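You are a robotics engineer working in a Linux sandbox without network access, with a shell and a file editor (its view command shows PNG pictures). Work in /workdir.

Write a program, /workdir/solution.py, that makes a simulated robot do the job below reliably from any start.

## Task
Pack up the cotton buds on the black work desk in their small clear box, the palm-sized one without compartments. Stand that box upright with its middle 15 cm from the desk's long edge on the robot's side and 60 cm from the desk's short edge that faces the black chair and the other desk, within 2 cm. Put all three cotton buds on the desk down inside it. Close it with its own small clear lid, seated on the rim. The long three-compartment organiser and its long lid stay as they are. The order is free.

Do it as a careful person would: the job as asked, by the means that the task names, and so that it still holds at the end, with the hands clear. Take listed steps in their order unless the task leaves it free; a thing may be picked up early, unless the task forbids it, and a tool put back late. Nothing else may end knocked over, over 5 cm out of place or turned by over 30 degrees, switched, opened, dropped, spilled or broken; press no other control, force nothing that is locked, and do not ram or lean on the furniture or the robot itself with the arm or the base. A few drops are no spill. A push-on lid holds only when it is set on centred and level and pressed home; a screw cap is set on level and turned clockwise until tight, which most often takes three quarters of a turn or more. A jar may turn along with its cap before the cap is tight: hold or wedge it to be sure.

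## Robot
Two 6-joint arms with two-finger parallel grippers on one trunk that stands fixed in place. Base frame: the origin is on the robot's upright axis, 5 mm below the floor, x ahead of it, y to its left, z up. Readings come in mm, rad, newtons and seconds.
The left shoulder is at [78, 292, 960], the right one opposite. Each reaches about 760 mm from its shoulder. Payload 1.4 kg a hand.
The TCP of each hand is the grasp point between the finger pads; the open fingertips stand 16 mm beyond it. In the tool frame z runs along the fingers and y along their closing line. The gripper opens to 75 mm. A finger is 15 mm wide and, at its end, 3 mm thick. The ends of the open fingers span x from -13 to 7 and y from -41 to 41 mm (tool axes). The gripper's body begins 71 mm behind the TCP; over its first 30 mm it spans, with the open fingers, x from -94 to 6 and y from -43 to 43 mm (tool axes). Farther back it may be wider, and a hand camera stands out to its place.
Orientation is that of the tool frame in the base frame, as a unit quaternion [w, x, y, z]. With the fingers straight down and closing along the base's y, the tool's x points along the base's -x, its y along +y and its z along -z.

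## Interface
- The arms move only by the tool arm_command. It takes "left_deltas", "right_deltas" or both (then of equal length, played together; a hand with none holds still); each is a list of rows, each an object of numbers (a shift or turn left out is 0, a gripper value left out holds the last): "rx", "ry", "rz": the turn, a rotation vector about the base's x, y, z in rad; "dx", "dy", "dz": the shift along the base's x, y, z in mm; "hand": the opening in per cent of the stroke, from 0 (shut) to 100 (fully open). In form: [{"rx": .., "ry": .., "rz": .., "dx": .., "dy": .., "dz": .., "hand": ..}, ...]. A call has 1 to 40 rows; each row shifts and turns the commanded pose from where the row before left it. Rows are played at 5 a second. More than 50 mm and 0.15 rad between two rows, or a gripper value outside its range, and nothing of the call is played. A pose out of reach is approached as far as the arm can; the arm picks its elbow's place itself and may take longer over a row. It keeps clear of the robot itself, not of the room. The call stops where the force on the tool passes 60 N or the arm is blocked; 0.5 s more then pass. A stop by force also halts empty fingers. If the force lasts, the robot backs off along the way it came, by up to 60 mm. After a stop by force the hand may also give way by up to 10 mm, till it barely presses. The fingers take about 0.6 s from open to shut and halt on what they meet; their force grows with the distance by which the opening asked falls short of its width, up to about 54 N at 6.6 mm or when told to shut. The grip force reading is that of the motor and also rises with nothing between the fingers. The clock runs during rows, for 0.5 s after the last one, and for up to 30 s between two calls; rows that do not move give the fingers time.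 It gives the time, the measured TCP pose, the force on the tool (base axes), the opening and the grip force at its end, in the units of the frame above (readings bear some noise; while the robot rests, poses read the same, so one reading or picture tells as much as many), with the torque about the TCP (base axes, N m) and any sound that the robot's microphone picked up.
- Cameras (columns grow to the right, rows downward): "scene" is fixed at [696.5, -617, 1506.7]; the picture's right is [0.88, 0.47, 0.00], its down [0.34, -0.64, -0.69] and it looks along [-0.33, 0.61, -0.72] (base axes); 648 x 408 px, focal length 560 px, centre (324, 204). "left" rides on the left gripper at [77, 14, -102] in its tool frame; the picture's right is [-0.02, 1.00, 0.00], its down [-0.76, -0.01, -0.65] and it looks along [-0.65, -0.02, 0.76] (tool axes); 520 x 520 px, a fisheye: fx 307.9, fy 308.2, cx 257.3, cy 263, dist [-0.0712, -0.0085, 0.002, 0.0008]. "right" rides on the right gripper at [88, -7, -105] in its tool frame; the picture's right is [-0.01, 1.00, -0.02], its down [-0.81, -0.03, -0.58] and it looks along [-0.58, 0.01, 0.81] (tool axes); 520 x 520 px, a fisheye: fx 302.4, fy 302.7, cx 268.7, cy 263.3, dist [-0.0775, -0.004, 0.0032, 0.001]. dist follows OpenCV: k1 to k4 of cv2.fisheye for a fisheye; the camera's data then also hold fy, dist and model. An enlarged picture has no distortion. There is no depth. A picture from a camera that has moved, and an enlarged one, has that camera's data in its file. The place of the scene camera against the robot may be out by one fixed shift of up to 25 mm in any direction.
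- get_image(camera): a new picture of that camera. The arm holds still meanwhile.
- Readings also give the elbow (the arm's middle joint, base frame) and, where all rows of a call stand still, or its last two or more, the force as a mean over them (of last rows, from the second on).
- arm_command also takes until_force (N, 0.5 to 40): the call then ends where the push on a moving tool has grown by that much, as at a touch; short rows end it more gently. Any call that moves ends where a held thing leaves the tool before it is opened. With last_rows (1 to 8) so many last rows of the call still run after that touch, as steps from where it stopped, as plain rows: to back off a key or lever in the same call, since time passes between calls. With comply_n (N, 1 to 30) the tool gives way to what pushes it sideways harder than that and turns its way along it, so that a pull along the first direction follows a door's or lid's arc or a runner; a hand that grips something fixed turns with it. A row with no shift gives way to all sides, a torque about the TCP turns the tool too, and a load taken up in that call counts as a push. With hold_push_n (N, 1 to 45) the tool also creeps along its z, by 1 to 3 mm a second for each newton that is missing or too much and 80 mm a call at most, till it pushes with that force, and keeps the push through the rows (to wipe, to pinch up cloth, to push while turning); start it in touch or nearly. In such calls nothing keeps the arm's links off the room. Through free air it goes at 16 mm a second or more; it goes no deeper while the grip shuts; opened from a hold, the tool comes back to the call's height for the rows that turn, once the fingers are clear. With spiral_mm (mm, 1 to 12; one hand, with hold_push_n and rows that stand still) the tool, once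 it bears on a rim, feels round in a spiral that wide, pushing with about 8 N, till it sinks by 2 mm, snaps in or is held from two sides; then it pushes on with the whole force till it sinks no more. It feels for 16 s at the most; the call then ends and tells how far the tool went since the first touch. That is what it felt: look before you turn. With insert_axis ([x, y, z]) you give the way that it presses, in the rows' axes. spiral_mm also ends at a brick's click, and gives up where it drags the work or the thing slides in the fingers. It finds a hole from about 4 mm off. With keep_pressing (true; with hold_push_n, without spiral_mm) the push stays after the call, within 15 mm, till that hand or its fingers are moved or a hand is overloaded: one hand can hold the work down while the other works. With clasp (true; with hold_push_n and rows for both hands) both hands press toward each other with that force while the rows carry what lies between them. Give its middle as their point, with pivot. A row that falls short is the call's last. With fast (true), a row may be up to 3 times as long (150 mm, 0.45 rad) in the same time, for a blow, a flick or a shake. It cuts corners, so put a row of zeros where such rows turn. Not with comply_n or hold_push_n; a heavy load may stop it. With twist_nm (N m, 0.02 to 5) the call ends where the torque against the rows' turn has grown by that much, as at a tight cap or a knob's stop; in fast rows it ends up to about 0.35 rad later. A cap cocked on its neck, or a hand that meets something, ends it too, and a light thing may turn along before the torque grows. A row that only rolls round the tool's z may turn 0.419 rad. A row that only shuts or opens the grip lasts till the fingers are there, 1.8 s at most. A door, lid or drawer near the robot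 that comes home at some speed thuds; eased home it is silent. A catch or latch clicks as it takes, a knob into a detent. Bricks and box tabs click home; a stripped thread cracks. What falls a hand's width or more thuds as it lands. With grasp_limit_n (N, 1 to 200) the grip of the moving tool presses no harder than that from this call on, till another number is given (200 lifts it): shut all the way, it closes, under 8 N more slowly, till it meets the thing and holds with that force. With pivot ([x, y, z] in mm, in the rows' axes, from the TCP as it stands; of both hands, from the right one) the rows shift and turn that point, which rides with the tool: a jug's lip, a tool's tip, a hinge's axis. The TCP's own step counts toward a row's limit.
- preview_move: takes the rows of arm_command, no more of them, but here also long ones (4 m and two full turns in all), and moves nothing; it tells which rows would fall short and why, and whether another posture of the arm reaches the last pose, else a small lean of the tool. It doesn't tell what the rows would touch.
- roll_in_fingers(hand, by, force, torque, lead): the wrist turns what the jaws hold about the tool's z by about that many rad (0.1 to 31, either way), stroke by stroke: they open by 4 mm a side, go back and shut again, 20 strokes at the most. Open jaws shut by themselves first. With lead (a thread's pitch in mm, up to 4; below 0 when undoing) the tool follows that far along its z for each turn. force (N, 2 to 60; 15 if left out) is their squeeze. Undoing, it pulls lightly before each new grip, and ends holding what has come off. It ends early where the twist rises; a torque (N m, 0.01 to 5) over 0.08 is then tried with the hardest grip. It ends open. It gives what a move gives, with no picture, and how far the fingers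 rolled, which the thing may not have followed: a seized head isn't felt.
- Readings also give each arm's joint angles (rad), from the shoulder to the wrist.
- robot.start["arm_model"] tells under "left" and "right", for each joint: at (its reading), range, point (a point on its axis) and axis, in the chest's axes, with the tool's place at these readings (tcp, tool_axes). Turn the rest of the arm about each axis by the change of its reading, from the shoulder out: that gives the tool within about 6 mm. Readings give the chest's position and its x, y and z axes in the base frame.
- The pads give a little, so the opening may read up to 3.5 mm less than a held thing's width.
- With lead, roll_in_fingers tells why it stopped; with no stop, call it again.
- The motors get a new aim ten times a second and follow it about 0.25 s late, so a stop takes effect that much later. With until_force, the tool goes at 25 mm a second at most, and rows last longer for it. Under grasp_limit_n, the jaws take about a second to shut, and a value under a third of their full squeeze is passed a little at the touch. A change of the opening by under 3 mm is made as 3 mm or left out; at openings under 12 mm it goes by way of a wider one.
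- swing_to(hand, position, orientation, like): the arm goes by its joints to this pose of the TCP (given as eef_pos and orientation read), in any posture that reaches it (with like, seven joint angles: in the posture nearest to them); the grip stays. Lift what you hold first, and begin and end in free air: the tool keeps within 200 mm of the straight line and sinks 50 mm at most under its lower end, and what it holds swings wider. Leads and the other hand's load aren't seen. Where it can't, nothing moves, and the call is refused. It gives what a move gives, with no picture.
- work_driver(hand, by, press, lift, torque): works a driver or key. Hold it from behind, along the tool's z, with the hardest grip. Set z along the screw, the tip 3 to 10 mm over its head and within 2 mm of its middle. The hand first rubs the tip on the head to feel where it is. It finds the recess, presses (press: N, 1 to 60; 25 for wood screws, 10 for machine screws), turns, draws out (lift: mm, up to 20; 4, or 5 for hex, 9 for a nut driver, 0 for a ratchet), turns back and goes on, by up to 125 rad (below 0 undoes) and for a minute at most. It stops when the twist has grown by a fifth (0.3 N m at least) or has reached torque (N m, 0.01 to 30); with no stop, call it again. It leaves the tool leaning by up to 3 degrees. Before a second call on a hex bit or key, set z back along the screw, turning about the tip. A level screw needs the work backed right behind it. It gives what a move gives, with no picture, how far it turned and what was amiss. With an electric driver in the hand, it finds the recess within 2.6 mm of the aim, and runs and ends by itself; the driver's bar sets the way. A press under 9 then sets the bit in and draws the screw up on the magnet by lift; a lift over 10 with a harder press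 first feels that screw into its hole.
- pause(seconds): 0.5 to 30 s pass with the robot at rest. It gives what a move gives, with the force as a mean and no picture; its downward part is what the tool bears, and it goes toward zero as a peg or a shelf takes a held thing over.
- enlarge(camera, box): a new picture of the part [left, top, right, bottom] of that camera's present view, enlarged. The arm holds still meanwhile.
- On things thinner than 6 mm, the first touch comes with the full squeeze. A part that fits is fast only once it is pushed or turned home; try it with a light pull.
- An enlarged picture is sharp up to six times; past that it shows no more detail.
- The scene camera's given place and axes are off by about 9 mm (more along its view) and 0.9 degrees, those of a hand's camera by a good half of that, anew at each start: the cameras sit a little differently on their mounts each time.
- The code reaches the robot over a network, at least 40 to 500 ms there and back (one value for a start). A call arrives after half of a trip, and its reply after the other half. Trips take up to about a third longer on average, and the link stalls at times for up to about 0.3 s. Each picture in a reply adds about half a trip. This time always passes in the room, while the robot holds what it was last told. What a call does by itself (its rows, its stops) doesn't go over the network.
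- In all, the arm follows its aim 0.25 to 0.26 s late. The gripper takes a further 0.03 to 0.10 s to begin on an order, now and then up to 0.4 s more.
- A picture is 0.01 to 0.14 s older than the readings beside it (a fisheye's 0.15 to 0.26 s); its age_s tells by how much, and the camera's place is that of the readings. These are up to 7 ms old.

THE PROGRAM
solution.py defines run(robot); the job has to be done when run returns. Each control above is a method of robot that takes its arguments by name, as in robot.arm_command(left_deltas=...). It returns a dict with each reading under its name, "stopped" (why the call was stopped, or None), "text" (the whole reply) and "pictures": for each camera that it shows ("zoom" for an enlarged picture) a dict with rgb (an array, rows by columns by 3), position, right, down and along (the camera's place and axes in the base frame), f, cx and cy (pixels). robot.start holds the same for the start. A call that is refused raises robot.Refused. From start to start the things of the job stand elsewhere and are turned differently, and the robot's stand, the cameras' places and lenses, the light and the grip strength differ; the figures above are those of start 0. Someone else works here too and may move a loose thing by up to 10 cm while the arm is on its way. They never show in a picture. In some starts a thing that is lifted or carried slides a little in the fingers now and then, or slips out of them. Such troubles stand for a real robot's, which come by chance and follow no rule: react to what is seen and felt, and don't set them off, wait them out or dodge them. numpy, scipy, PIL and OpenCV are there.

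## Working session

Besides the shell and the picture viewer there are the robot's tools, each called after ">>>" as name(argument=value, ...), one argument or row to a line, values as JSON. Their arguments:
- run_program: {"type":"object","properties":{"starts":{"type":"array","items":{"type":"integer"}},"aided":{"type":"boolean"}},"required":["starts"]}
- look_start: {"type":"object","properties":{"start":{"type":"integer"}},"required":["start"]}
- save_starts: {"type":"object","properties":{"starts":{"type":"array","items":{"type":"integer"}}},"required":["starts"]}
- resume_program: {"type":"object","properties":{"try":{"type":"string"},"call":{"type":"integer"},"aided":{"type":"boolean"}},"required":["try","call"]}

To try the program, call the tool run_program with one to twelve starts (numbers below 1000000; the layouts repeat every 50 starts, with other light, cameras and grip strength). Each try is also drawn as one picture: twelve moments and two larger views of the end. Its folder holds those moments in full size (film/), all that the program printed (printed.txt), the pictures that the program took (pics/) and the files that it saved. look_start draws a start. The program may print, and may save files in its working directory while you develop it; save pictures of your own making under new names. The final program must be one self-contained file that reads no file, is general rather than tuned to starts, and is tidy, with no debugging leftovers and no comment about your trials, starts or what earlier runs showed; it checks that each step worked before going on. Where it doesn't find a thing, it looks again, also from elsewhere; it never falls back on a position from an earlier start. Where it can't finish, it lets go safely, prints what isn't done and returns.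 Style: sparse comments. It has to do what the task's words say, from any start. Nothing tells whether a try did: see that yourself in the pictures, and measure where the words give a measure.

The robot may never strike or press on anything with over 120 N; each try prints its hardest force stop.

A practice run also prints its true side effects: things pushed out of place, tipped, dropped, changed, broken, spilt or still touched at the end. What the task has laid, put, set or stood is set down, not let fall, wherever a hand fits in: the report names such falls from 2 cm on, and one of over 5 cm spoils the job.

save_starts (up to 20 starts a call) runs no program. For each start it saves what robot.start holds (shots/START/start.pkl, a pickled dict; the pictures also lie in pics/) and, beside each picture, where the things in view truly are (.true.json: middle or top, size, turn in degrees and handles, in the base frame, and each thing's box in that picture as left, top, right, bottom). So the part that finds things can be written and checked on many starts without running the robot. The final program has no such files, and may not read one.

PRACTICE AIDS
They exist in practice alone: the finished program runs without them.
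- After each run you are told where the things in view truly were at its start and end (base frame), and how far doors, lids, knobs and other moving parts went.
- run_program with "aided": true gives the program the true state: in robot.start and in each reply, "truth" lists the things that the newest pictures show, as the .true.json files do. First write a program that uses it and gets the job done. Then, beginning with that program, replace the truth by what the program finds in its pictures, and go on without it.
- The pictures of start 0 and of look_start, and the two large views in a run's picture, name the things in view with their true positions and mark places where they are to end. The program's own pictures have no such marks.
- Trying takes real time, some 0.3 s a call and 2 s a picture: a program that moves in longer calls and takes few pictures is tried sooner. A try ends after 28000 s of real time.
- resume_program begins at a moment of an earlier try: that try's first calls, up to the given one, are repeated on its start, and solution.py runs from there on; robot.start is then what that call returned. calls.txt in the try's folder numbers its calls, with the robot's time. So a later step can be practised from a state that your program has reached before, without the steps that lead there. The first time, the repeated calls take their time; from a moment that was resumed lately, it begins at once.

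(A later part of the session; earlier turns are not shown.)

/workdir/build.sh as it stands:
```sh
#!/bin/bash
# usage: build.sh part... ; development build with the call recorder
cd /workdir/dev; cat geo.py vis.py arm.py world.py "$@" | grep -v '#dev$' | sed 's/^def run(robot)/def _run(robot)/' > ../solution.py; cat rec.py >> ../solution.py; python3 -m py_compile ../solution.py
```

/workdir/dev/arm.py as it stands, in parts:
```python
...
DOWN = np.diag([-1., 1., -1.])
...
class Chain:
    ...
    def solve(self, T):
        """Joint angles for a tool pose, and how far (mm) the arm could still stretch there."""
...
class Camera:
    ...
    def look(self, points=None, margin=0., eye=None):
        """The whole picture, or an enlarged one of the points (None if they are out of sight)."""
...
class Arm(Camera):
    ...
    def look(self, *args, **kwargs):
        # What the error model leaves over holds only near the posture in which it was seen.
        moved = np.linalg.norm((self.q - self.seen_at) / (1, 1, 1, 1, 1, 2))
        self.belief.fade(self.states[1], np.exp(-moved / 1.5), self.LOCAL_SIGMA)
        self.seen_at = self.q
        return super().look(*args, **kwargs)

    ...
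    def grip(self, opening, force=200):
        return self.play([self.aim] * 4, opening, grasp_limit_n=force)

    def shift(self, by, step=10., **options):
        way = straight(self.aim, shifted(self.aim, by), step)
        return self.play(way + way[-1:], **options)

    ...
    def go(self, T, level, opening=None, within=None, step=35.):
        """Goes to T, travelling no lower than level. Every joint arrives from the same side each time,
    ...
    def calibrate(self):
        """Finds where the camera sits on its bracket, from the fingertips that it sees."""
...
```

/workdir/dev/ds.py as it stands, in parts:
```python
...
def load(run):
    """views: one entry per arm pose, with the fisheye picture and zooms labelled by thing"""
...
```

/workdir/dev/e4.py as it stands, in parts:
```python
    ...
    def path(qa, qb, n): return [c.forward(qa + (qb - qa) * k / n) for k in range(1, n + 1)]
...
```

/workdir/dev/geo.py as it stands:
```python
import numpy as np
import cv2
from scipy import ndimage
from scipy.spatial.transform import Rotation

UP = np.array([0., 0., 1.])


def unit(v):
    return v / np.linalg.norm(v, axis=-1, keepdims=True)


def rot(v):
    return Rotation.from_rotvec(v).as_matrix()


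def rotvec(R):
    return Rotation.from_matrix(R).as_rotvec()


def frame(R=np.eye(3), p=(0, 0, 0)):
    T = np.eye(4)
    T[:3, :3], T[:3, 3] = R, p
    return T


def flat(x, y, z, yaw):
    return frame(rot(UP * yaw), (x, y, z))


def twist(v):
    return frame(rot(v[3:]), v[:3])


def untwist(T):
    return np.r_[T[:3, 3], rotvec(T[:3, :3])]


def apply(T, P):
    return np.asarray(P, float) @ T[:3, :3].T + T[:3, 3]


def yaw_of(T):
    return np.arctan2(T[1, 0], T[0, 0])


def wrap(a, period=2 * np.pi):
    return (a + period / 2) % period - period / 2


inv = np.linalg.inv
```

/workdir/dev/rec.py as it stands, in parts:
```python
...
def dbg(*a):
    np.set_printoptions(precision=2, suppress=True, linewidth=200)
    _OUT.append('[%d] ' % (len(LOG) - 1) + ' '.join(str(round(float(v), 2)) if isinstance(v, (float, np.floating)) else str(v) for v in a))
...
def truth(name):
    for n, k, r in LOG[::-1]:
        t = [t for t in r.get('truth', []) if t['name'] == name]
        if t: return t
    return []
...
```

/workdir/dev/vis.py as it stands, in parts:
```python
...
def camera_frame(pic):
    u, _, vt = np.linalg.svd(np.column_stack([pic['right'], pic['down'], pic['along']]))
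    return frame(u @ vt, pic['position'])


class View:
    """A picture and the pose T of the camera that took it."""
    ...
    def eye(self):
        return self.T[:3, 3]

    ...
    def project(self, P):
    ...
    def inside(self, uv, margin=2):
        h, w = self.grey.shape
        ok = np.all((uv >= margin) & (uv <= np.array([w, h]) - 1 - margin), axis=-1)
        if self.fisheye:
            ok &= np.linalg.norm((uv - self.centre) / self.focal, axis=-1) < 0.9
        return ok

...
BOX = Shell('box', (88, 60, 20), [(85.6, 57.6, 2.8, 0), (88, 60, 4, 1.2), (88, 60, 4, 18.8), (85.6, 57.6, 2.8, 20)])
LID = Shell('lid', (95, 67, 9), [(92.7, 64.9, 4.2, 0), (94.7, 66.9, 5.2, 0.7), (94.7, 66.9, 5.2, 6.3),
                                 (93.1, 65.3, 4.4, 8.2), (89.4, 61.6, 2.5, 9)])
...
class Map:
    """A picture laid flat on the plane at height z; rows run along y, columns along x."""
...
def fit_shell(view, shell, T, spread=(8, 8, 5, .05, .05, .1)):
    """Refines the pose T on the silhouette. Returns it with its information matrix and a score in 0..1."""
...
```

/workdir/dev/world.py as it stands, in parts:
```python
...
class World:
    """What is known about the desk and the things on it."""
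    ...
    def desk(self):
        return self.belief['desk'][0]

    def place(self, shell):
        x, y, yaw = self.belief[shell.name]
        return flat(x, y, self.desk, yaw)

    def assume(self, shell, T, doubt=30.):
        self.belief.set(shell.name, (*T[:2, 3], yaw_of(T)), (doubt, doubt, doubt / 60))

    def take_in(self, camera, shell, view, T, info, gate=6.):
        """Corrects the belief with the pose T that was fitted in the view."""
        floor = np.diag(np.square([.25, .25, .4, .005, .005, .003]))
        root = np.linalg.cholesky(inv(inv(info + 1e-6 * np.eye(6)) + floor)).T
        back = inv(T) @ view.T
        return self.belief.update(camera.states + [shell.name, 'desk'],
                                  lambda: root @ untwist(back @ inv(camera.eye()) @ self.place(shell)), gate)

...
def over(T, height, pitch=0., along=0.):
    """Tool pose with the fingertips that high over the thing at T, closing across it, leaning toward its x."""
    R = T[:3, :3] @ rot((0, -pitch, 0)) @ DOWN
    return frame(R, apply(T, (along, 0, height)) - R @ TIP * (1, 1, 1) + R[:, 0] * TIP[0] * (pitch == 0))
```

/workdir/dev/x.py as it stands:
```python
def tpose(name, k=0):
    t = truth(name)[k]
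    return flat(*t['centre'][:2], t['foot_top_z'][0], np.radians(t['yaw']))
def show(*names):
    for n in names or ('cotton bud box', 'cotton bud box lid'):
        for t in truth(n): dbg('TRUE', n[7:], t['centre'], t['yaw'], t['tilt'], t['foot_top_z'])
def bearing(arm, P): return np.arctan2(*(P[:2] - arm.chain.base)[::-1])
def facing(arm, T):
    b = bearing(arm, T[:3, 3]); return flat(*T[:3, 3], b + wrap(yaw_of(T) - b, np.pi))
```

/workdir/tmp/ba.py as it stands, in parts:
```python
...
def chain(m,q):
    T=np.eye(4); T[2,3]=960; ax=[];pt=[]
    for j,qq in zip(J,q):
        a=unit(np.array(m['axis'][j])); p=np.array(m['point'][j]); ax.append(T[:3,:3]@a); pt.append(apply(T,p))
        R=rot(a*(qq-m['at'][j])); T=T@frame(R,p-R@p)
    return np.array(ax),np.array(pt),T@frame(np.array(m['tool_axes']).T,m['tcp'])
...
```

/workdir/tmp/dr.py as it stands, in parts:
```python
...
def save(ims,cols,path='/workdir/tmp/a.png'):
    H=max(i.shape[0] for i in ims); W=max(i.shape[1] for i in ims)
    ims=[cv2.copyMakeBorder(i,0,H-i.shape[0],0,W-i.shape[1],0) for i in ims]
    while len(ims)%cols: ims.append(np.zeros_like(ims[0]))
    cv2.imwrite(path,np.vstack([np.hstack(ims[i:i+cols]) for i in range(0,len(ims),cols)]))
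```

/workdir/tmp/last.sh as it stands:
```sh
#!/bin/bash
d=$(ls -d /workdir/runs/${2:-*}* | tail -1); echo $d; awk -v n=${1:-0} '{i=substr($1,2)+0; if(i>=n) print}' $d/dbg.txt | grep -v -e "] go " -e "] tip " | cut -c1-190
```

```bash
cd /workdir && for s in 0 13 16; do tmp/last.sh 20 012_start$s; done
```

```text
/workdir/runs/012_start0
[24] sight lid 0.76 misfit 1.91 [ 501.95 -251.6   -76.39] 752.84
[26] sight lid 0.77 misfit 0.94 [ 502.2  -251.72  -76.38] 752.57
[32] held 0.63 [ 0.56  0.65 -0.35  0.26  0.35 -0.07]
[32] TRUE bud box [403.0, -204.0, 765.0] -4.0 0 [755.0, 775.0]
[32] TRUE bud box lid [494.0, -250.0, 783.0] -76.0 2 [777.0, 789.0]
[34] box 0.2 [-0.45 -0.05 -2.03 -0.44 -0.08 -1.71] lid 0.68 [-0.11 -0.22  0.29 -0.2   0.15  0.04]
[35] REACH right hand out of reach, approached as far as the arm can: row 8 (row 8: joint 4 at its end (1 is at the shoulder); short by 5.0 mm and 0.0 rad)
[36] box 0.21 [-1.19 -0.29 -0.18 -0.21  1.58 -0.02] lid 0.62 [-0.16 -0.19  0.41 -0.72  0.16  0.06]
[38] box 0.24 [-4.42 -1.33 -2.5  -0.36  1.1  -0.2 ] lid 0.63 [-0.1  -0.14  0.43 -0.43  0.22  0.07]
[40] box 0.25 [ 4.57 -0.32 -1.29  0.18  0.39  0.09] lid 0.66 [-0.14 -0.15  0.46 -0.49  0.24  0.07]
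[42] box 0.17 [ 4.59  0.2   0.07  0.98  0.17 -1.29] lid 0.67 [-0.12 -0.15  0.46 -0.4   0.27  0.08]
[44] box 0.24 [ 5.71 -2.77 -2.16 -0.55  1.21 -0.21] lid 0.66 [-0.15 -0.15  0.48 -0.44  0.24  0.07]
[44] TRUE bud box [403.0, -204.0, 765.0] -4.0 0 [755.0, 775.0]
[44] TRUE bud box lid [472.0, -127.0, 796.0] 4.0 1 [790.0, 801.0]
/workdir/runs/012_start13
[24] sight lid 0.77 misfit 0.46 [ 491.99 -221.43  -34.84] 746.91
[26] sight lid 0.8 misfit 0.74 [ 491.7  -221.16  -34.81] 746.84
[32] held 0.68 [ 0.21  0.54 -0.22 -0.28  0.13 -0.01]
[32] TRUE bud box [376.0, -102.0, 759.0] 0.0 0 [749.0, 769.0]
[32] TRUE bud box lid [485.0, -222.0, 778.0] -35.0 2 [772.0, 784.0]
[34] box 0.9 [-0.36 -0.47 -0.01 -0.11  0.17  0.02] lid 0.72 [ 0.02 -0.11 -0.03  0.17 -0.15 -0.1 ]
[36] box 0.92 [ 0.69  0.98  0.87  0.19  0.03 -0.01] lid 0.69 [-0.09 -0.05  0.02 -0.24 -0.   -0.06]
[38] box 0.8 [ 0.07  0.29  0.01 -0.04  0.12  0.09] lid 0.71 [ 0.03 -0.01  0.01  0.03 -0.16 -0.06]
[40] box 0.81 [-0.3   0.32 -0.11 -0.03 -0.66  0.06] lid 0.69 [ 0.04 -0.01  0.01 -0.02 -0.14 -0.07]
[42] box 0.9 [-0.15  0.49  0.18  0.08  0.15 -0.02] lid 0.69 [ 0.11 -0.02  0.02  0.04 -0.06 -0.08]
[44] box 0.88 [ 0.03  0.69 -0.01  0.14  0.1   0.04] lid 0.55 [ 0.08 -0.01 -0.02 -0.02 -0.1  -0.07]
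[44] TRUE bud box [376.0, -102.0, 759.0] 0.0 0 [749.0, 769.0]
[44] TRUE bud box lid [376.0, -102.0, 794.0] 0.0 0 [789.0, 799.0]
/workdir/runs/012_start16
[24] sight lid 0.81 misfit 0.49 [ 497.17 -269.26   72.46] 757.36
[26] sight lid 0.75 misfit 0.8 [ 496.44 -268.88   72.42] 757.5
[32] held 0.71 [ 0.06 -0.52 -0.52 -0.11  0.25 -0.19]
[32] TRUE bud box [436.0, -195.0, 769.0] -33.0 0 [759.0, 779.0]
[32] TRUE bud box lid [494.0, -272.0, 789.0] 72.0 1 [783.0, 795.0]
[34] box 0.16 [-1.94 -1.67  1.33 -0.36  0.42  0.26] lid 0.72 [ 0.1  -0.08 -0.37  0.5  -0.26  0.11]
[36] box 0.14 [-3.15 -0.96  0.13  0.13  0.34  2.7 ] lid 0.74 [-0.02 -0.06 -0.16  0.04 -0.2  -0.11]
[38] box 0.16 [ 1.59 -0.39 -1.46 -0.31  0.41  0.01] lid 0.61 [ 0.29  0.1  -0.52  0.1  -0.36 -0.13]
[40] box 0.18 [ 1.44 -1.82  1.13 -0.1   0.02  0.32] lid 0.63 [ 0.29  0.1  -0.5   0.   -0.36 -0.16]
[42] box 0.07 [ 2.65 -0.22  0.21  0.42  0.44 -0.4 ] lid 0.69 [ 0.18  0.03 -0.38  0.12 -0.3  -0.11]
[44] box 0.24 [ 5.39  0.46 -3.26  0.52  2.28  0.77] lid 0.66 [ 0.24  0.1  -0.45 -0.   -0.34 -0.14]
[44] TRUE bud box [436.0, -195.0, 769.0] -33.0 0 [759.0, 779.0]
[44] TRUE bud box lid [461.0, -168.0, 799.0] -1.0 0 [795.0, 804.0]
```

```bash
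cd /workdir && cp dev/e9.py dev/e10.py && cat >> dev/e10.py <<'E'
    DIR = np.array(eval(open('/workdir/args.txt').read()))
    for k in (2, 1.6, 1.2, .8, .4, 0):
        R.go(B @ flat(10, 0, 42, 0) @ inv(G), w.desk + 55)
        v = R.look(pts(), 10)
        Tb, ib, sb = fit_shell(v, BOX, B); Tb, ib, sb = fit_shell(v, BOX, Tb); Tl, il, sl = fit_shell(v, LID, R.pose @ G)
        if not w.take_in(R, BOX, v, Tb, ib, 3): w.assume(BOX, Tb); w.take_in(R, BOX, v, Tb, ib)
        B = facing(R, w.place(BOX)); G = R.eye_mount @ inv(v.T) @ Tl
        R.go(B @ flat(*(DIR * k), 24, 0) @ inv(G), 0, within=.4)
        R.shift(-9 * UP, 2); e = untwist(inv(B) @ R.pose @ G); dbg('TRY', k, sb, sl, e[:3], np.degrees(e[3:]), R.force)
        R.shift(-10 * UP, 2); e = untwist(inv(B) @ R.pose @ G); dbg('   ', k, e[:3], np.degrees(e[3:]), R.force)
        R.look(pts(), 6); t = truth('cotton bud box lid')[0]; dbg(t['centre'], t['tilt'], truth('cotton bud box')[0]['centre'])
        if t['centre'][2] < truth('cotton bud box')[0]['centre'][2] + 13.5: break
        R.shift(40 * UP, 40)
E
./build.sh x.py e10.py && echo "(0,1)" > args.txt && echo "012_start13 44" > resume.txt
```

```text
(no output)
```

>>> resume_program(
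  try="012_start13",
  call=44,
  aided=true,
)

```text
start 13: the program ran to its end; ended at 201 s after 45 calls; force stops 0; side effects: bud box lid is still touched; picture: runs/013_start13/film.png
truly, at the start (base frame, mm): cotton bud box middle [376.0, -102.0, 759.0], turned 0.0 degrees; work desk top [660.0, 67.0, 749.0], turned -91.0 degrees; cotton bud middle [460.0, 134.0, 751.0], turned -8.0 degrees; cotton bud middle [363.0, 76.0, 751.0], turned -82.0 degrees; cotton bud middle [529.0, 320.0, 751.0], turned -154.0 degrees; cotton bud box lid middle [521.0, -116.0, 753.0], turned -32.0 degrees; practice tile middle [566.0, 402.0, 754.0], turned -25.0 degrees
truly, at the end (base frame, mm): cotton bud box middle [367.0, -105.0, 759.0], turned 0.0 degrees; work desk top [660.0, 67.0, 749.0], turned -91.0 degrees; cotton bud middle [460.0, 134.0, 751.0], turned -8.0 degrees; cotton bud middle [363.0, 76.0, 751.0], turned -82.0 degrees; cotton bud middle [529.0, 320.0, 751.0], turned -154.0 degrees; cotton bud box lid middle [376.0, -105.0, 771.0], turned 0.0 degrees; nail sticker sheet middle [663.0, -298.0, 749.0], its own corners [[640.0, -344.0, 749.0], [701.0, -333.0, 749.0], [687.0, -252.0, 749.0], [626.0, -263.0, 749.0]], 100% lying open; pink bead pouch middle [738.0, -11.0, 752.0]; black bead pouch middle [753.0, -236.0, 756.0]; practice tile middle [566.0, 402.0, 754.0], turned -25.0 degrees; sixty second key middle [626.0, 522.0, 839.0], slid to -0.0 (shut 0.0, open 2.0); thirty second key middle [627.0, 606.0, 839.0], slid to -0.0 (shut 0.0, open 2.0)
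truly, parts that move: sixty second key slides from 0 (shut) to 2 (open) mm: -0 at the start, -0 to -0 on the way, -0 at the end; thirty second key slides from 0 (shut) to 2 (open) mm: -0 at the start, -0 to -0 on the way, -0 at the end
```

```bash
cd /workdir && tmp/last.sh 45; echo "(1,0)" > args.txt
```

```text
/workdir/runs/013_start13
[48] TRY 2 0.89 0.67 [ 0.55  2.72 19.86] [-0.05  0.07 -0.06] [1.1 0.6 4.9]
[49]     2 [ 0.42  2.82 19.37] [-0.05  0.18 -0.06] [ 0.2 -0.2  9.3]
[50] [376.0, -99.0, 773.0] 0 [376.0, -102.0, 759.0]
[60] TRY 1.6 0.89 0.68 [ 1.1   1.88 19.8 ] [-0.01  0.07 -0.09] [-2.3  0.7  3.3]
[61]     1.6 [ 1.    1.98 19.41] [-0.01  0.07 -0.09] [-1.7 -0.5  8.5]
[62] [377.0, -100.0, 773.0] 0 [376.0, -102.0, 759.0]
[67] TRY 1.2 0.9 0.69 [ 0.48  1.79 19.68] [-0.05  0.08 -0.12] [-1.8 -0.7  3.8]
[68]     1.2 [ 0.48  1.79 19.28] [-0.05  0.08 -0.12] [-1.8  0.1  9.3]
[69] [376.0, -101.0, 773.0] 0 [375.0, -102.0, 759.0]
[79] TRY 0.8 0.88 0.69 [-0.79  0.86 24.04] [-0.04 -0.06  0.13] [-0.7  0.3  8. ]
[80]     0.8 [-0.52  0.96 23.45] [-0.04  0.05  0.13] [-1.1  0.1 11.4]
[81] [374.0, -102.0, 773.0] 0 [373.0, -102.0, 759.0]
[87] TRY 0.4 0.36 0.68 [ 0.22  0.49 20.1 ] [ 0.1   0.01 -0.02] [-0.8  0.6  3.3]
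[88]     0.4 [ 0.41  0.9  16.83] [ 0.1   0.12 -0.02] [-0.4 -0.1  7.8]
[89] [376.0, -105.0, 771.0] 4 [367.0, -105.0, 759.0]
```

>>> resume_program(
  try="012_start13",
  call=44,
  aided=true,
)

```text
start 13: the program ran to its end; ended at 132 s after 11 calls; force stops 0; side effects: bud box lid is still touched; picture: runs/014_start13/film.png
truly, at the start (base frame, mm): cotton bud box middle [376.0, -102.0, 759.0], turned 0.0 degrees; work desk top [660.0, 67.0, 749.0], turned -91.0 degrees; cotton bud middle [460.0, 134.0, 751.0], turned -8.0 degrees; cotton bud middle [363.0, 76.0, 751.0], turned -82.0 degrees; cotton bud middle [529.0, 320.0, 751.0], turned -154.0 degrees; cotton bud box lid middle [521.0, -116.0, 753.0], turned -32.0 degrees; practice tile middle [566.0, 402.0, 754.0], turned -25.0 degrees
truly, at the end (base frame, mm): cotton bud box middle [376.0, -102.0, 759.0], turned 0.0 degrees; work desk top [660.0, 67.0, 749.0], turned -91.0 degrees; cotton bud middle [460.0, 134.0, 751.0], turned -8.0 degrees; cotton bud middle [363.0, 76.0, 751.0], turned -82.0 degrees; cotton bud middle [529.0, 320.0, 751.0], turned -154.0 degrees; cotton bud box lid middle [380.0, -102.0, 771.0], turned 0.0 degrees; nail sticker sheet middle [663.0, -298.0, 749.0], its own corners [[640.0, -344.0, 749.0], [701.0, -333.0, 749.0], [687.0, -252.0, 749.0], [626.0, -263.0, 749.0]], 100% lying open; silver stud pouch middle [743.0, -86.0, 752.0]; pink bead pouch middle [738.0, -11.0, 752.0]; black bead pouch middle [753.0, -236.0, 756.0]; practice tile middle [566.0, 402.0, 754.0], turned -25.0 degrees; sixty second key middle [626.0, 522.0, 839.0], slid to -0.0 (shut 0.0, open 2.0); pearl bead pouch middle [795.0, -210.0, 752.0]
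truly, parts that move: sixty second key slides from 0 (shut) to 2 (open) mm: -0 at the start, -0 to -0 on the way, -0 at the end
```

```bash
cd /workdir && tmp/last.sh 45
```

```text
/workdir/runs/014_start13
[53] TRY 2 0.89 0.67 [ 3.1   0.5  20.02] [-0.11 -0.16 -0.44] [0.3 0.3 3.1]
[54]     2 [ 3.39  0.6  16.34] [-0.11 -0.05 -0.32] [-0.7 -0.1  6.7]
[55] [380.0, -102.0, 771.0] 3 [376.0, -102.0, 759.0]
```

```bash
cd /workdir && python3 - <<'E'
s=open('dev/e10.py').read()
s=s.replace("        if t['centre'][2] < truth('cotton bud box')[0]['centre'][2] + 13.5: break\n        R.shift(40 * UP, 40)\n","        break\n")
s+='''    def see(tag):
        R.go(over(B, 85), w.desk + 70, 75)
        T = B @ flat(0, 0, 17, 0); v = R.look(apply(T, LID.points), 15)
        S, info, sc = fit_shell(v, LID, T); S, info, sc = fit_shell(v, LID, S)
        e = untwist(inv(B) @ S); dbg(tag, sc, e[:3], np.degrees(e[3:])); show(); return S
    R.grip(75); R.shift(50 * UP); S = see('released')
    if DIR[0]:
        R.go(over(B, 14, 0, 47.5 + 4 + 7 + 8), w.desk + 60, 40, within=1.5)
        for k in range(7):
            R.shift(-3.5 * B[:3, 0], 2); R.look(apply(B, BOX.points), 15); dbg(untwist(inv(B) @ R.pose)[:3]); show()
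        R.shift(12 * B[:3, 0]); R.shift(50 * UP)
    else:
        R.go(over(B @ flat(0, 3, 0, 0), 14), w.desk + 60, 75, within=1.)
        for k in range(6):
            R.shift(-2.5 * B[:3, 1], 2); R.look(apply(B, BOX.points), 15); dbg(untwist(inv(B) @ R.pose)[:3]); show()
        R.shift(5 * B[:3, 1]); R.shift(50 * UP)
    S = see('nudged'); C = flat(*S[:2, 3], w.desk, yaw_of(S))
    R.go(over(C, 36), w.desk + 60, 30, within=2)
    for k in range(4):
        R.shift(-15 * UP, 4); dbg(untwist(inv(B) @ R.pose)[:3], R.force)
    R.shift(90 * UP); see('pressed')
'''
open('dev/e11.py','w').write(s)
E
./build.sh x.py e11.py && echo "(1,0)" > args.txt && echo "014_start13 55" > resume.txt
```

```text
(no output)
```

>>> resume_program(
  try="014_start13",
  call=55,
  aided=true,
)

```text
start 13: the program ran to its end; ended at 191 s after 32 calls; force stops 0; side effects: none; picture: runs/015_start13/film.png
truly, at the start (base frame, mm): cotton bud box middle [376.0, -102.0, 759.0], turned 0.0 degrees; work desk top [660.0, 67.0, 749.0], turned -91.0 degrees; cotton bud middle [460.0, 134.0, 751.0], turned -8.0 degrees; cotton bud middle [363.0, 76.0, 751.0], turned -82.0 degrees; cotton bud middle [529.0, 320.0, 751.0], turned -154.0 degrees; cotton bud box lid middle [521.0, -116.0, 753.0], turned -32.0 degrees; practice tile middle [566.0, 402.0, 754.0], turned -25.0 degrees
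truly, at the end (base frame, mm): cotton bud box middle [365.0, -102.0, 759.0], turned 0.0 degrees; work desk top [660.0, 67.0, 749.0], turned -91.0 degrees; cotton bud middle [460.0, 134.0, 751.0], turned -8.0 degrees; cotton bud middle [363.0, 76.0, 751.0], turned -82.0 degrees; cotton bud middle [529.0, 320.0, 751.0], turned -154.0 degrees; cotton bud box lid middle [365.0, -103.0, 768.0], turned 0.0 degrees; nail sticker sheet middle [663.0, -298.0, 749.0], its own corners [[640.0, -344.0, 749.0], [701.0, -333.0, 749.0], [687.0, -252.0, 749.0], [626.0, -263.0, 749.0]], 100% lying open; silver stud pouch middle [743.0, -86.0, 752.0]; pink bead pouch middle [738.0, -11.0, 752.0]; practice tile middle [566.0, 402.0, 754.0], turned -25.0 degrees; black bead pouch middle [753.0, -236.0, 756.0]; sixty second key middle [626.0, 522.0, 839.0], slid to -0.0 (shut 0.0, open 2.0); pearl bead pouch middle [795.0, -210.0, 752.0]
truly, parts that move: sixty second key slides from 0 (shut) to 2 (open) mm: -0 at the start, -0 to -0 on the way, -0 at the end
```

```bash
cd /workdir && tmp/last.sh 55;  echo "(0,1)" > args.txt && echo "013_start13 50" > resume.txt; head -3 runs/014_start13/calls.txt | cut -c1-100; tail -2 runs/014_start13/calls.txt | cut -c1-100
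```

```text
/workdir/runs/015_start13
[55] [380.0, -102.0, 771.0] 3 [376.0, -102.0, 759.0]
[59] released 0.63 [-0.79 -0.24 18.78] [ 0.6  -0.49  0.3 ]
[59] TRUE bud box [376.0, -102.0, 759.0] 0.0 0 [749.0, 769.0]
[59] TRUE bud box lid [379.0, -103.0, 771.0] 0.0 3 [763.0, 778.0]
[63] [62.19 -1.44 26.22]
[63] TRUE bud box [376.0, -102.0, 759.0] 0.0 0 [749.0, 769.0]
[63] TRUE bud box lid [379.0, -103.0, 771.0] 0.0 3 [763.0, 778.0]
[65] [56.3  -3.12 20.64]
[65] TRUE bud box [376.0, -102.0, 759.0] 0.0 0 [749.0, 769.0]
[65] TRUE bud box lid [379.0, -103.0, 771.0] 0.0 3 [763.0, 778.0]
[67] [54.59 -3.03 19.33]
[67] TRUE bud box [375.0, -102.0, 759.0] 0.0 0 [749.0, 769.0]
[67] TRUE bud box lid [378.0, -103.0, 771.0] 0.0 3 [763.0, 778.0]
[69] [51.97 -4.02 19.13]
[69] TRUE bud box [375.0, -102.0, 759.0] 0.0 0 [749.0, 769.0]
[69] TRUE bud box lid [375.0, -103.0, 770.0] 0.0 3 [764.0, 777.0]
[71] [48.24 -5.22 19.42]
[71] TRUE bud box [371.0, -103.0, 759.0] 0.0 0 [749.0, 769.0]
[71] TRUE bud box lid [372.0, -103.0, 770.0] 0.0 3 [764.0, 777.0]
[73] [45.33 -4.82 19.42]
[73] TRUE bud box [368.0, -103.0, 759.0] 0.0 0 [749.0, 769.0]
[73] TRUE bud box lid [368.0, -103.0, 770.0] 0.0 3 [764.0, 777.0]
[75] [41.72 -4.53 19.7 ]
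[75] TRUE bud box [365.0, -103.0, 759.0] 0.0 0 [749.0, 769.0]
[75] TRUE bud box lid [365.0, -103.0, 770.0] 0.0 3 [764.0, 777.0]
[79] nudged 0.45 [ 0.1  -0.55 16.9 ] [-0.99  2.57  0.17]
[79] TRUE bud box [364.0, -103.0, 759.0] 0.0 0 [749.0, 769.0]
[79] TRUE bud box lid [365.0, -103.0, 770.0] 0.0 3 [764.0, 777.0]
[81] [ 0.22 -0.1  43.33] [-0.7  0.1  4.7]
[82] [ 0.14  0.11 41.35] [-1.8 -0.8 11.7]
[83] [ 0.14 -0.09 40.16] [-2.8 -1.8 18.7]
[84] [ 0.36  0.31 39.58] [-4.3 -2.5 25.8]
[87] pressed 0.46 [-1.16 -0.63 15.28] [ 0.24  0.33 -0.03]
[87] TRUE bud box [365.0, -102.0, 759.0] 0.0 0 [749.0, 769.0]
[87] TRUE bud box lid [365.0, -103.0, 768.0] 0.0 0 [764.0, 773.0]
1 4.3 s arm_command
2 6.2 s arm_command
3 6.6 s enlarge
54 131.0 s arm_command
55 131.4 s enlarge
```

```bash
cd /workdir && cat > dev/e12.py <<'E'
def run(robot):
    w = World(robot); L, R = w.arms
    for a in (R, L):
        a.go(frame(rot([0, -1.1, 0]) @ DOWN, (480, a.side * 330, 1100)), 950); dbg(a.calibrate())
        a.go(frame(DOWN, (250, a.side * 450, 1000)), 950, 75)
    things = [t for n in ('cotton bud box', 'cotton bud box lid', 'cotton bud') for t in robot.start['truth'] if t['name'] == n]
    for a, x, y, h, p in ((R, 370, -440, 220, 0), (R, 400, -150, 290, .1), (R, 380, -60, 170, 0), (L, 400, 170, 290, .1), (L, 500, 200, 200, .1)):
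        if a is L: R.go(frame(DOWN, (250, -450, 1000)), 950, 75)
        T = frame(rot((0, -p, 0)) @ DOWN, (x, y, 750 + h)); dbg('reach', a.chain.solve(T)[1])
        a.go(T, 900, 75); v = a.look()
        if h == 290:
            for t in things:
                uv = v.project(t['centre'])
                if v.inside(uv, 20) and abs(t['centre'][1] - y) < 260: a.look([t['centre']], 80); dbg('zoom', t['name'], t['centre'])
E
./build.sh x.py e12.py && echo ok
```

```text
ok
```

>>> run_program(
  starts=[2,8,18,20,25,28],
  aided=true,
)

```text
start 2: the program ran to its end; ended at 52 s after 32 calls; force stops 0; side effects: none; picture: runs/016_start2/film.png
truly, at the start (base frame, mm): cotton bud box middle [471.0, -126.0, 762.0], turned -2.0 degrees; work desk top [710.0, -6.0, 752.0], turned -92.0 degrees; cotton bud middle [387.0, 225.0, 754.0], turned -58.0 degrees; cotton bud middle [397.0, 28.0, 754.0], turned 155.0 degrees; cotton bud middle [637.0, 214.0, 754.0], turned -149.0 degrees; cotton bud box lid middle [674.0, -108.0, 757.0], turned -126.0 degrees
truly, at the end (base frame, mm): cotton bud box middle [471.0, -126.0, 762.0], turned -2.0 degrees; work desk top [710.0, -6.0, 752.0], turned -92.0 degrees; cotton bud middle [387.0, 225.0, 754.0], turned -58.0 degrees; cotton bud middle [397.0, 28.0, 754.0], turned 155.0 degrees; cotton bud middle [637.0, 214.0, 754.0], turned -149.0 degrees; cotton bud box lid middle [674.0, -108.0, 757.0], turned -126.0 degrees; practice tile middle [656.0, 317.0, 757.0], turned 23.0 degrees; sixty second key middle [688.0, 450.0, 842.0], slid to -0.0 (shut 0.0, open 2.0); thirty second key middle [692.0, 534.0, 842.0], slid to -0.0 (shut 0.0, open 2.0); nail lamp middle [724.0, 490.0, 797.0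], turned -92.0 degrees
truly, parts that move: sixty second key slides from 0 (shut) to 2 (open) mm: -0 at the start, -0 to -0 on the way, -0 at the end; thirty second key slides from 0 (shut) to 2 (open) mm: -0 at the start, -0 to -0 on the way, -0 at the end

start 8: the program ran to its end; ended at 52 s after 32 calls; force stops 0; side effects: none; picture: runs/016_start8/film.png
truly, at the start (base frame, mm): cotton bud box middle [441.0, -249.0, 758.0], turned 0.0 degrees; work desk top [706.0, 50.0, 748.0], turned -89.0 degrees; cotton bud middle [407.0, 234.0, 750.0], turned -3.0 degrees; cotton bud middle [435.0, -169.0, 750.0], turned -131.0 degrees; cotton bud middle [684.0, 153.0, 750.0], turned -81.0 degrees; cotton bud box lid middle [670.0, -28.0, 753.0], turned -104.0 degrees
truly, at the end (base frame, mm): cotton bud box middle [441.0, -249.0, 758.0], turned 0.0 degrees; work desk top [706.0, 50.0, 748.0], turned -89.0 degrees; cotton bud middle [407.0, 234.0, 750.0], turned -3.0 degrees; cotton bud middle [435.0, -169.0, 750.0], turned -131.0 degrees; cotton bud middle [684.0, 153.0, 750.0], turned -81.0 degrees; cotton bud box lid middle [670.0, -28.0, 753.0], turned -104.0 degrees; practice tile middle [667.0, 340.0, 753.0], turned 52.0 degrees; sixty second key middle [662.0, 504.0, 838.0], slid to -0.0 (shut 0.0, open 2.0); nail lamp middle [695.0, 546.0, 793.0], turned -90.0 degrees; thirty second key middle [661.0, 588.0, 838.0], slid to -0.0 (shut 0.0, open 2.0); clear box lid middle [856.0, 140.0, 754.0], turned -91.0 degrees; pink bead pouch middle [786.0, -26.0, 751.0]
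truly, parts that move: sixty second key slides from 0 (shut) to 2 (open) mm: -0 at the start, -0 to -0 on the way, -0 at the end; thirty second key slides from 0 (shut) to 2 (open) mm: -0 at the start, -0 to -0 on the way, -0 at the end

start 18: the program ran to its end; ended at 48 s after 33 calls; force stops 0; side effects: none; picture: runs/016_start18/film.png
truly, at the start (base frame, mm): cotton bud box middle [422.0, 20.0, 769.0], turned 8.0 degrees; work desk top [708.0, 151.0, 759.0], turned -86.0 degrees; cotton bud middle [408.0, 299.0, 761.0], turned 129.0 degrees; cotton bud middle [375.0, 103.0, 761.0], turned 116.0 degrees; cotton bud middle [541.0, 387.0, 761.0], turned 0.0 degrees; cotton bud box lid middle [485.0, -90.0, 764.0], turned 141.0 degrees; practice tile middle [636.0, 441.0, 764.0], turned 54.0 degrees
truly, at the end (base frame, mm): 
truly, parts that move: sixty second key slides from 0 (shut) to 2 (open) mm: -0 at the start, -0 to -0 on the way, -0 at the end

start 20: the program ran to its end; ended at 53 s after 31 calls; force stops 0; side effects: none; picture: runs/016_start20/film.png
truly, at the start (base frame, mm): cotton bud box middle [382.0, -318.0, 769.0], turned -6.0 degrees; work desk top [690.0, -3.0, 759.0], turned -95.0 degrees; cotton bud middle [402.0, 227.0, 761.0], turned -176.0 degrees; cotton bud middle [395.0, -194.0, 761.0], turned -4.0 degrees; cotton bud middle [477.0, 161.0, 761.0], turned -106.0 degrees; cotton bud box lid middle [586.0, -252.0, 763.0], turned 125.0 degrees
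truly, at the end (base frame, mm): cotton bud box middle [382.0, -318.0, 769.0], turned -6.0 degrees; work desk top [690.0, -3.0, 759.0], turned -95.0 degrees; cotton bud middle [402.0, 227.0, 761.0], turned -176.0 degrees; cotton bud middle [395.0, -194.0, 761.0], turned -4.0 degrees; cotton bud middle [477.0, 161.0, 761.0], turned -106.0 degrees; cotton bud box lid middle [586.0, -252.0, 763.0], turned 125.0 degrees; practice tile middle [671.0, 314.0, 764.0], turned 28.0 degrees; sixty second key middle [691.0, 454.0, 849.0], slid to -0.0 (shut 0.0, open 2.0); nail lamp middle [729.0, 492.0, 803.0], turned -95.0 degrees; thirty second key middle [699.0, 537.0, 849.0], slid to -0.0 (shut 0.0, open 2.0)
truly, parts that move: sixty second key slides from 0 (shut) to 2 (open) mm: -0 at the start, -0 to -0 on the way, -0 at the end; thirty second key slides from 0 (shut) to 2 (open) mm: -0 at the start, -0 to -0 on the way, -0 at the end

start 25: the program ran to its end; ended at 55 s after 32 calls; force stops 0; side effects: none; picture: runs/016_start25/film.png
truly, at the start (base frame, mm): cotton bud box middle [502.0, -128.0, 756.0], turned 1.0 degrees; work desk top [727.0, 146.0, 746.0], turned -87.0 degrees; cotton bud middle [378.0, 333.0, 748.0], turned -91.0 degrees; cotton bud middle [430.0, 154.0, 748.0], turned 67.0 degrees; cotton bud middle [645.0, 189.0, 748.0], turned 137.0 degrees; cotton bud box lid middle [704.0, 41.0, 750.0], turned 129.0 degrees; practice tile middle [631.0, 431.0, 751.0], turned -52.0 degrees
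truly, at the end (base frame, mm): cotton bud box middle [502.0, -128.0, 756.0], turned 1.0 degrees; work desk top [727.0, 146.0, 746.0], turned -87.0 degrees; cotton bud middle [378.0, 333.0, 748.0], turned -91.0 degrees; cotton bud middle [430.0, 154.0, 748.0], turned 67.0 degrees; cotton bud middle [645.0, 189.0, 748.0], turned 137.0 degrees; cotton bud box lid middle [704.0, 41.0, 750.0], turned 129.0 degrees; practice tile middle [631.0, 431.0, 751.0], turned -52.0 degrees; pink bead pouch middle [810.0, 74.0, 749.0]; sixty second key middle [662.0, 598.0, 836.0], slid to -0.0 (shut 0.0, open 2.0)
truly, parts that move: sixty second key slides from 0 (shut) to 2 (open) mm: -0 at the start, -0 to -0 on the way, -0 at the end

start 28: the program ran to its end; ended at 59 s after 34 calls; force stops 0; side effects: none; picture: runs/016_start28/film.png
truly, at the start (base frame, mm): cotton bud box middle [525.0, -59.0, 769.0], turned 2.0 degrees; work desk top [719.0, 25.0, 759.0], turned -92.0 degrees; cotton bud middle [463.0, 207.0, 761.0], turned 115.0 degrees; cotton bud middle [420.0, 58.0, 761.0], turned -23.0 degrees; cotton bud middle [644.0, 277.0, 761.0], turned -120.0 degrees; cotton bud box lid middle [689.0, -65.0, 764.0], turned -83.0 degrees
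truly, at the end (base frame, mm): cotton bud box middle [525.0, -59.0, 769.0], turned 2.0 degrees; work desk top [719.0, 25.0, 759.0], turned -92.0 degrees; cotton bud middle [463.0, 207.0, 761.0], turned 115.0 degrees; cotton bud middle [420.0, 58.0, 761.0], turned -23.0 degrees; cotton bud middle [644.0, 277.0, 761.0], turned -120.0 degrees; cotton bud box lid middle [689.0, -65.0, 764.0], turned -83.0 degrees; practice tile middle [650.0, 360.0, 764.0], turned 20.0 degrees; sixty second key middle [698.0, 481.0, 849.0], slid to -0.0 (shut 0.0, open 2.0); nail lamp middle [733.0, 521.0, 804.0], turned -92.0 degrees; thirty second key middle [701.0, 565.0, 849.0], slid to -0.0 (shut 0.0, open 2.0)
truly, parts that move: sixty second key slides from 0 (shut) to 2 (open) mm: -0 at the start, -0 to -0 on the way, -0 at the end; thirty second key slides from 0 (shut) to 2 (open) mm: -0 at the start, -0 to -0 on the way, -0 at the end
```

```bash
cd /workdir && cat > tmp/s6.py <<'E'
import sys; sys.path.insert(0,'/workdir/tmp')
import pickle,cv2,numpy as np,dr
ims=[]
for s in (2,18,20):
    L=pickle.load(open(f'/workdir/runs/016_start{s}/log.pkl','rb'))
    P=[list(r['pictures'].values())[0]['rgb'] for n,k,r in L if n=='get_image']
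    for j in (0,1,3,4): ims.append(np.uint8((P[j][:370,:,::-1]/255.)**.7*255)[:, 20:500])
dr.save(ims,4)
E
python3 tmp/s6.py; grep -h -e reach -e REACH -e True -e False runs/016_start2/dbg.txt | tr '\n' ' '; cat runs/016*/dbg.txt | grep -c True; cat runs/016*/dbg.txt | grep " tip " | awk '{print $3}' | sort -n | tail -4
```

```text
[6] True [13] True [14] reach 77.04 [16] reach 24.61 [17] REACH right hand out of reach, approached as far as the arm can: row 7 (row 7: joint 4 at its end (1 is at the shoulder); short by 24.0 mm and 0.0 rad) [21] reach 54.27 [24] reach 30.22 [25] REACH left hand out of reach, approached as far as the arm can: row 9 (row 9: joint 4 at its end (1 is at the shoulder); short by 37.0 mm and 0.017 rad) [30] reach 8.7 [31] REACH left hand out of reach, approached as far as the arm can: row 6 (row 6: joint 4 at its end (1 is at the shoulder); short by 24.0 mm and 0.0 rad) 12
1.41
1.43
1.48
1.87
```

View /workdir/tmp/a.png

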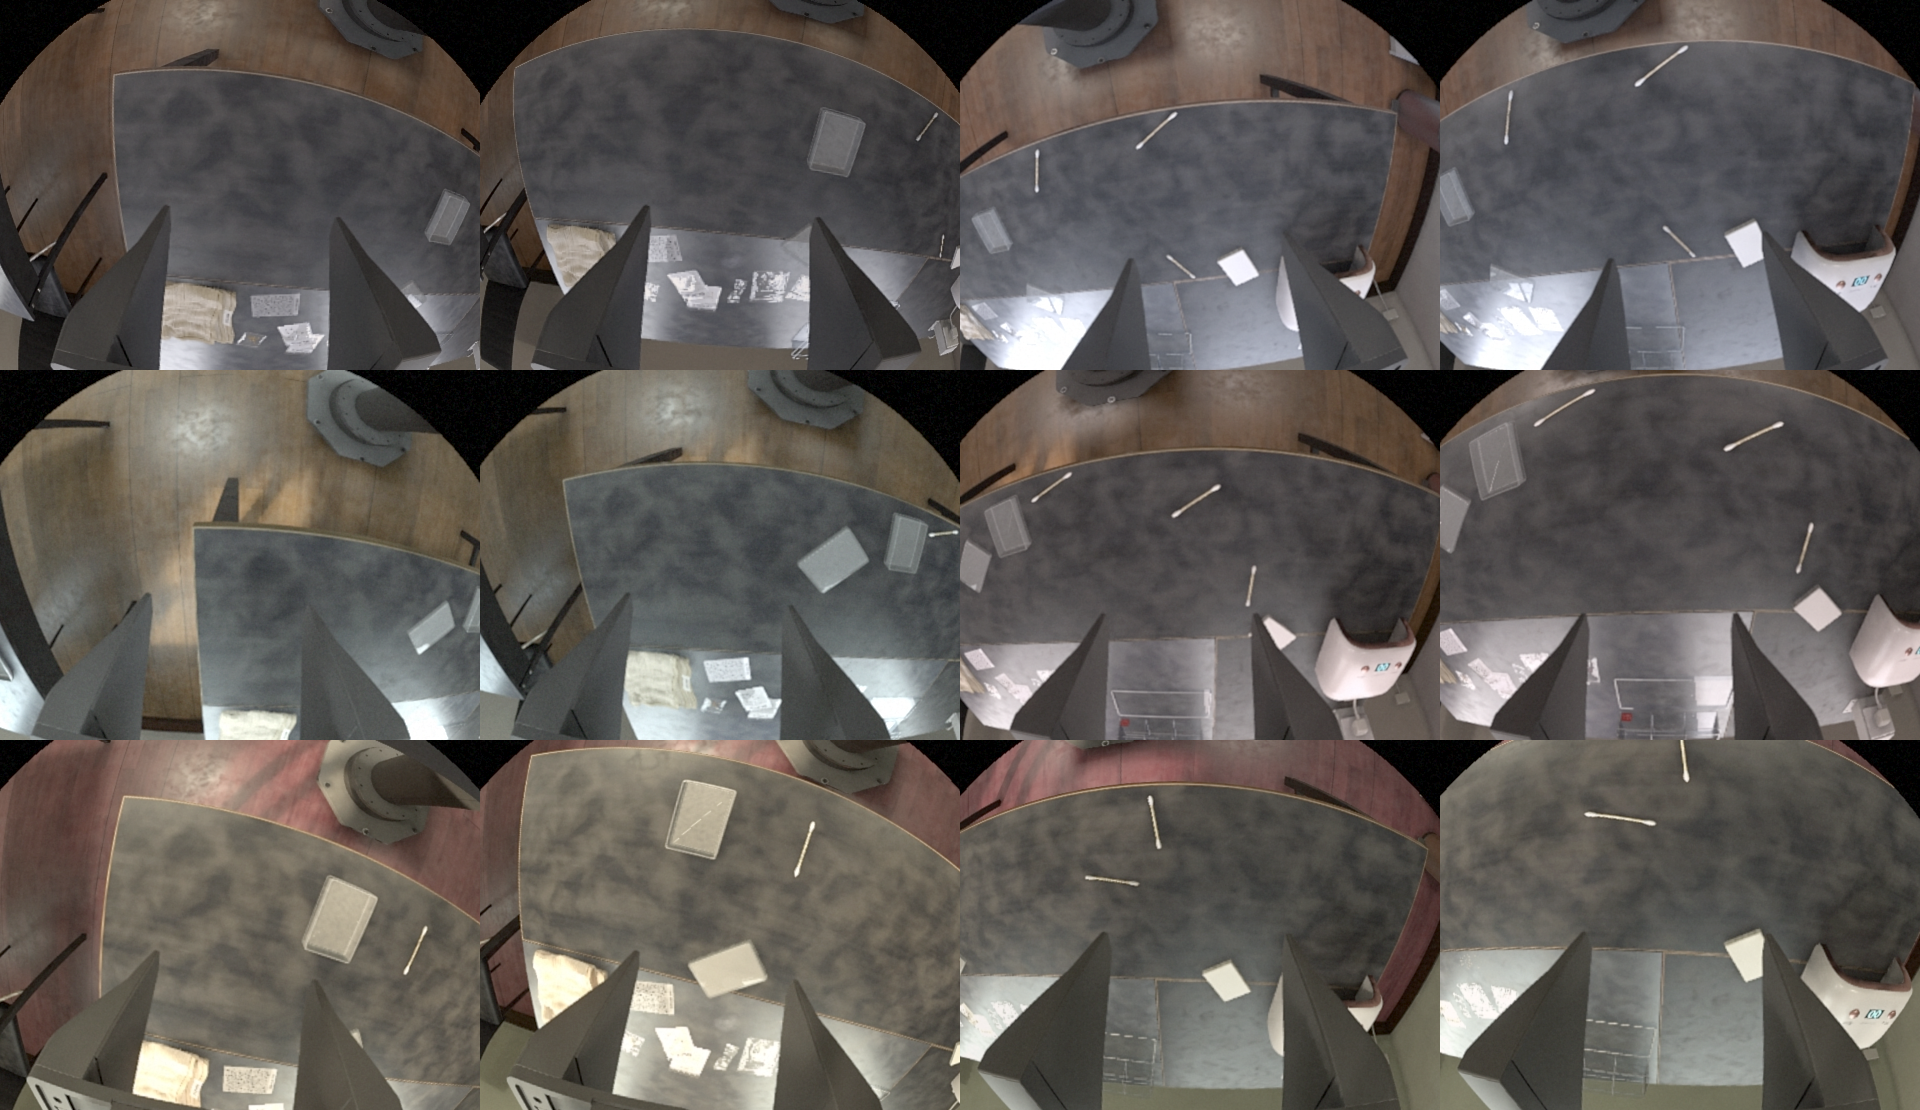

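```bash
cd /workdir && cat >> dev/vis.py <<'E'


def find_edge(m, axis, allowed):
    """Two points on the straight border where, going up the axis (0: x, 1: y), the wood-coloured floor
    gives way to the grey desk. Only the allowed part of the map counts."""
    smooth = cv2.GaussianBlur(m.rgb, (0, 0), 0.7)
    warmth = np.log((smooth[..., 0] + 4) / (smooth[..., 2] + 4))
    warm = np.clip((warmth - np.percentile(warmth[m.valid], 25) - 0.08) / 0.2, 0, 1)
    warm, valid, allowed, P = (np.moveaxis(a, 1 - axis, 1) for a in (warm, m.valid, allowed, m.P))
    n = int(16 / m.step)
    step = ndimage.correlate1d(warm, np.r_[np.ones(n), -np.ones(n)] / n, axis=1)
    step *= ndimage.minimum_filter1d(valid, 2 * n, axis=1, mode='constant') & allowed
    rows, cols = np.nonzero((step > 0.55) & (step == ndimage.maximum_filter1d(step, 2 * n, axis=1)))
    if len(rows) * m.step < 80:
        return None
    votes = [np.bincount(np.int32((cols - s * rows + 200) / 2)) for s in np.arange(-0.2, 0.2, 0.005)]
    k = np.argmax([v.max() for v in votes])
    line = (0.005 * k - 0.2, 2 * np.argmax(votes[k]) - 199)
    for tolerance in (2.5, 1.5):
        on = abs(cols - np.polyval(line, rows)) < tolerance
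        line = np.polyfit(rows[on], cols[on], 1)
    if on.sum() * m.step < 80:
        return None
    ends = np.percentile(rows[on], (10, 90))
    across = np.eye(3)[axis] * m.step
    return np.array([P[int(r), 0] + across * (np.polyval(line, int(r)) - 0.5) for r in ends])
E
cat > tmp/s7.py <<'E'
import sys; sys.path.insert(0,'/workdir/dev'); sys.path.insert(0,'/workdir/tmp')
from vis import *
import pickle,dr,time
np.set_printoptions(precision=1,suppress=True,linewidth=200)
ims=[]
for s in (2,8,18,20,25,28):
    L=pickle.load(open(f'/workdir/runs/016_start{s}/log.pkl','rb')); T=L[0][2]['truth']
    d=[t for t in T if t['name']=='work desk'][0]; D=flat(*d['top'],np.radians(d['yaw']+90))@flat(-356,-606.5,0,0)
    for j,p in enumerate([list(r['pictures'].values())[0] for n,k,r in L if n=='get_image']):
        v=View(p,camera_frame(p)); e=v.eye
        m=Map(v,d['top'][2],(200,e[1]-330),(620,e[1]+330),2.)
        a=find_edge(m,0,m.P[...,0]<460); o=f'{s} {j} long '+('-' if a is None else str(apply(inv(D),a)[:,:2].ravel()))
        if a is not None and j<2:
            off=(m.P-a[0])@unit(np.cross(a[1]-a[0],UP)); b=find_edge(m,1,(off>10)&(off<230))
            o+=' short '+('-' if b is None else str(apply(inv(D),b)[:,:2].ravel()))
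        print(o)
E
python3 tmp/s7.py
```

```text
2 0 long [-27.3  54.9 -21.3 429.3] short [  2.6   9.  178.8   8.2]
2 1 long [-30.3  90.8 -24.8 587.3] short -
2 2 long [-19.7 286.7 -15.3 781.1]
2 3 long [ -11.4  608.3    7.8 1137.3]
2 4 long [ -6.2 667.1   4.1 993.7]
8 0 long [ -9.4  32.4  -1.5 400.3] short [ 15.1 -12.8 127.1 -18.2]
8 1 long [ -4.7  61.7   6.8 555.6] short [ 21.3  -2.1 155.3  -7.1]
8 2 long [ -9.5 232.1   6.5 751.9]
8 3 long [   5.6  593.7   16.2 1121.6]
8 4 long -
18 0 long [ -2.2  33.1   1.7 325.5] short [ 28.5  -5.3 200.6  -9.7]
18 1 long [ -5.3  58.1   0.2 490.7] short [ 25.    1.6 201.3   0.1]
18 2 long [-10.5 184.8  -0.3 669.3]
18 3 long [ -12.9  509.2    7.6 1037. ]
18 4 long [  4.6 651.2   5.7 833.6]
20 0 long [ 10.8 149.7   5.4 420.2] short [ 42.4  -8.  192.9  -8.1]
20 1 long [ 15.1 298.8   7.4 589.3] short [110.4  17.1 182.7  17.5]
20 2 long [ -0.5 329.3  -3.4 778.7]
20 3 long [  -5.7  595.4  -13.3 1124.8]
20 4 long -
25 0 long [  2.6  45.4  -4.2 320.2] short [ 25.3   9.6 201.8  13.6]
25 1 long [  4.8  61.7 -10.2 477.1] short [ 35.4  11.  195.9  17.3]
25 2 long [  6.7 144.3  -7.3 673.8]
25 3 long [  3.8 483.5  20.9 997.3]
25 4 long [  0.2 473.8  13.3 803.6]
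28 0 long [ -6.6  37.6  11.3 406.4] short [ 22.2  -7.7 198.7 -18.6]
28 1 long [ -8.9  84.7  15.  559.9] short [ 13.8   5.9 144.1  -0.6]
28 2 long [-13.7 310.9  14.7 772.2]
28 3 long [  30.5  601.1    9.2 1128.7]
28 4 long [ 18.8 733.5  16.  867.5]
```

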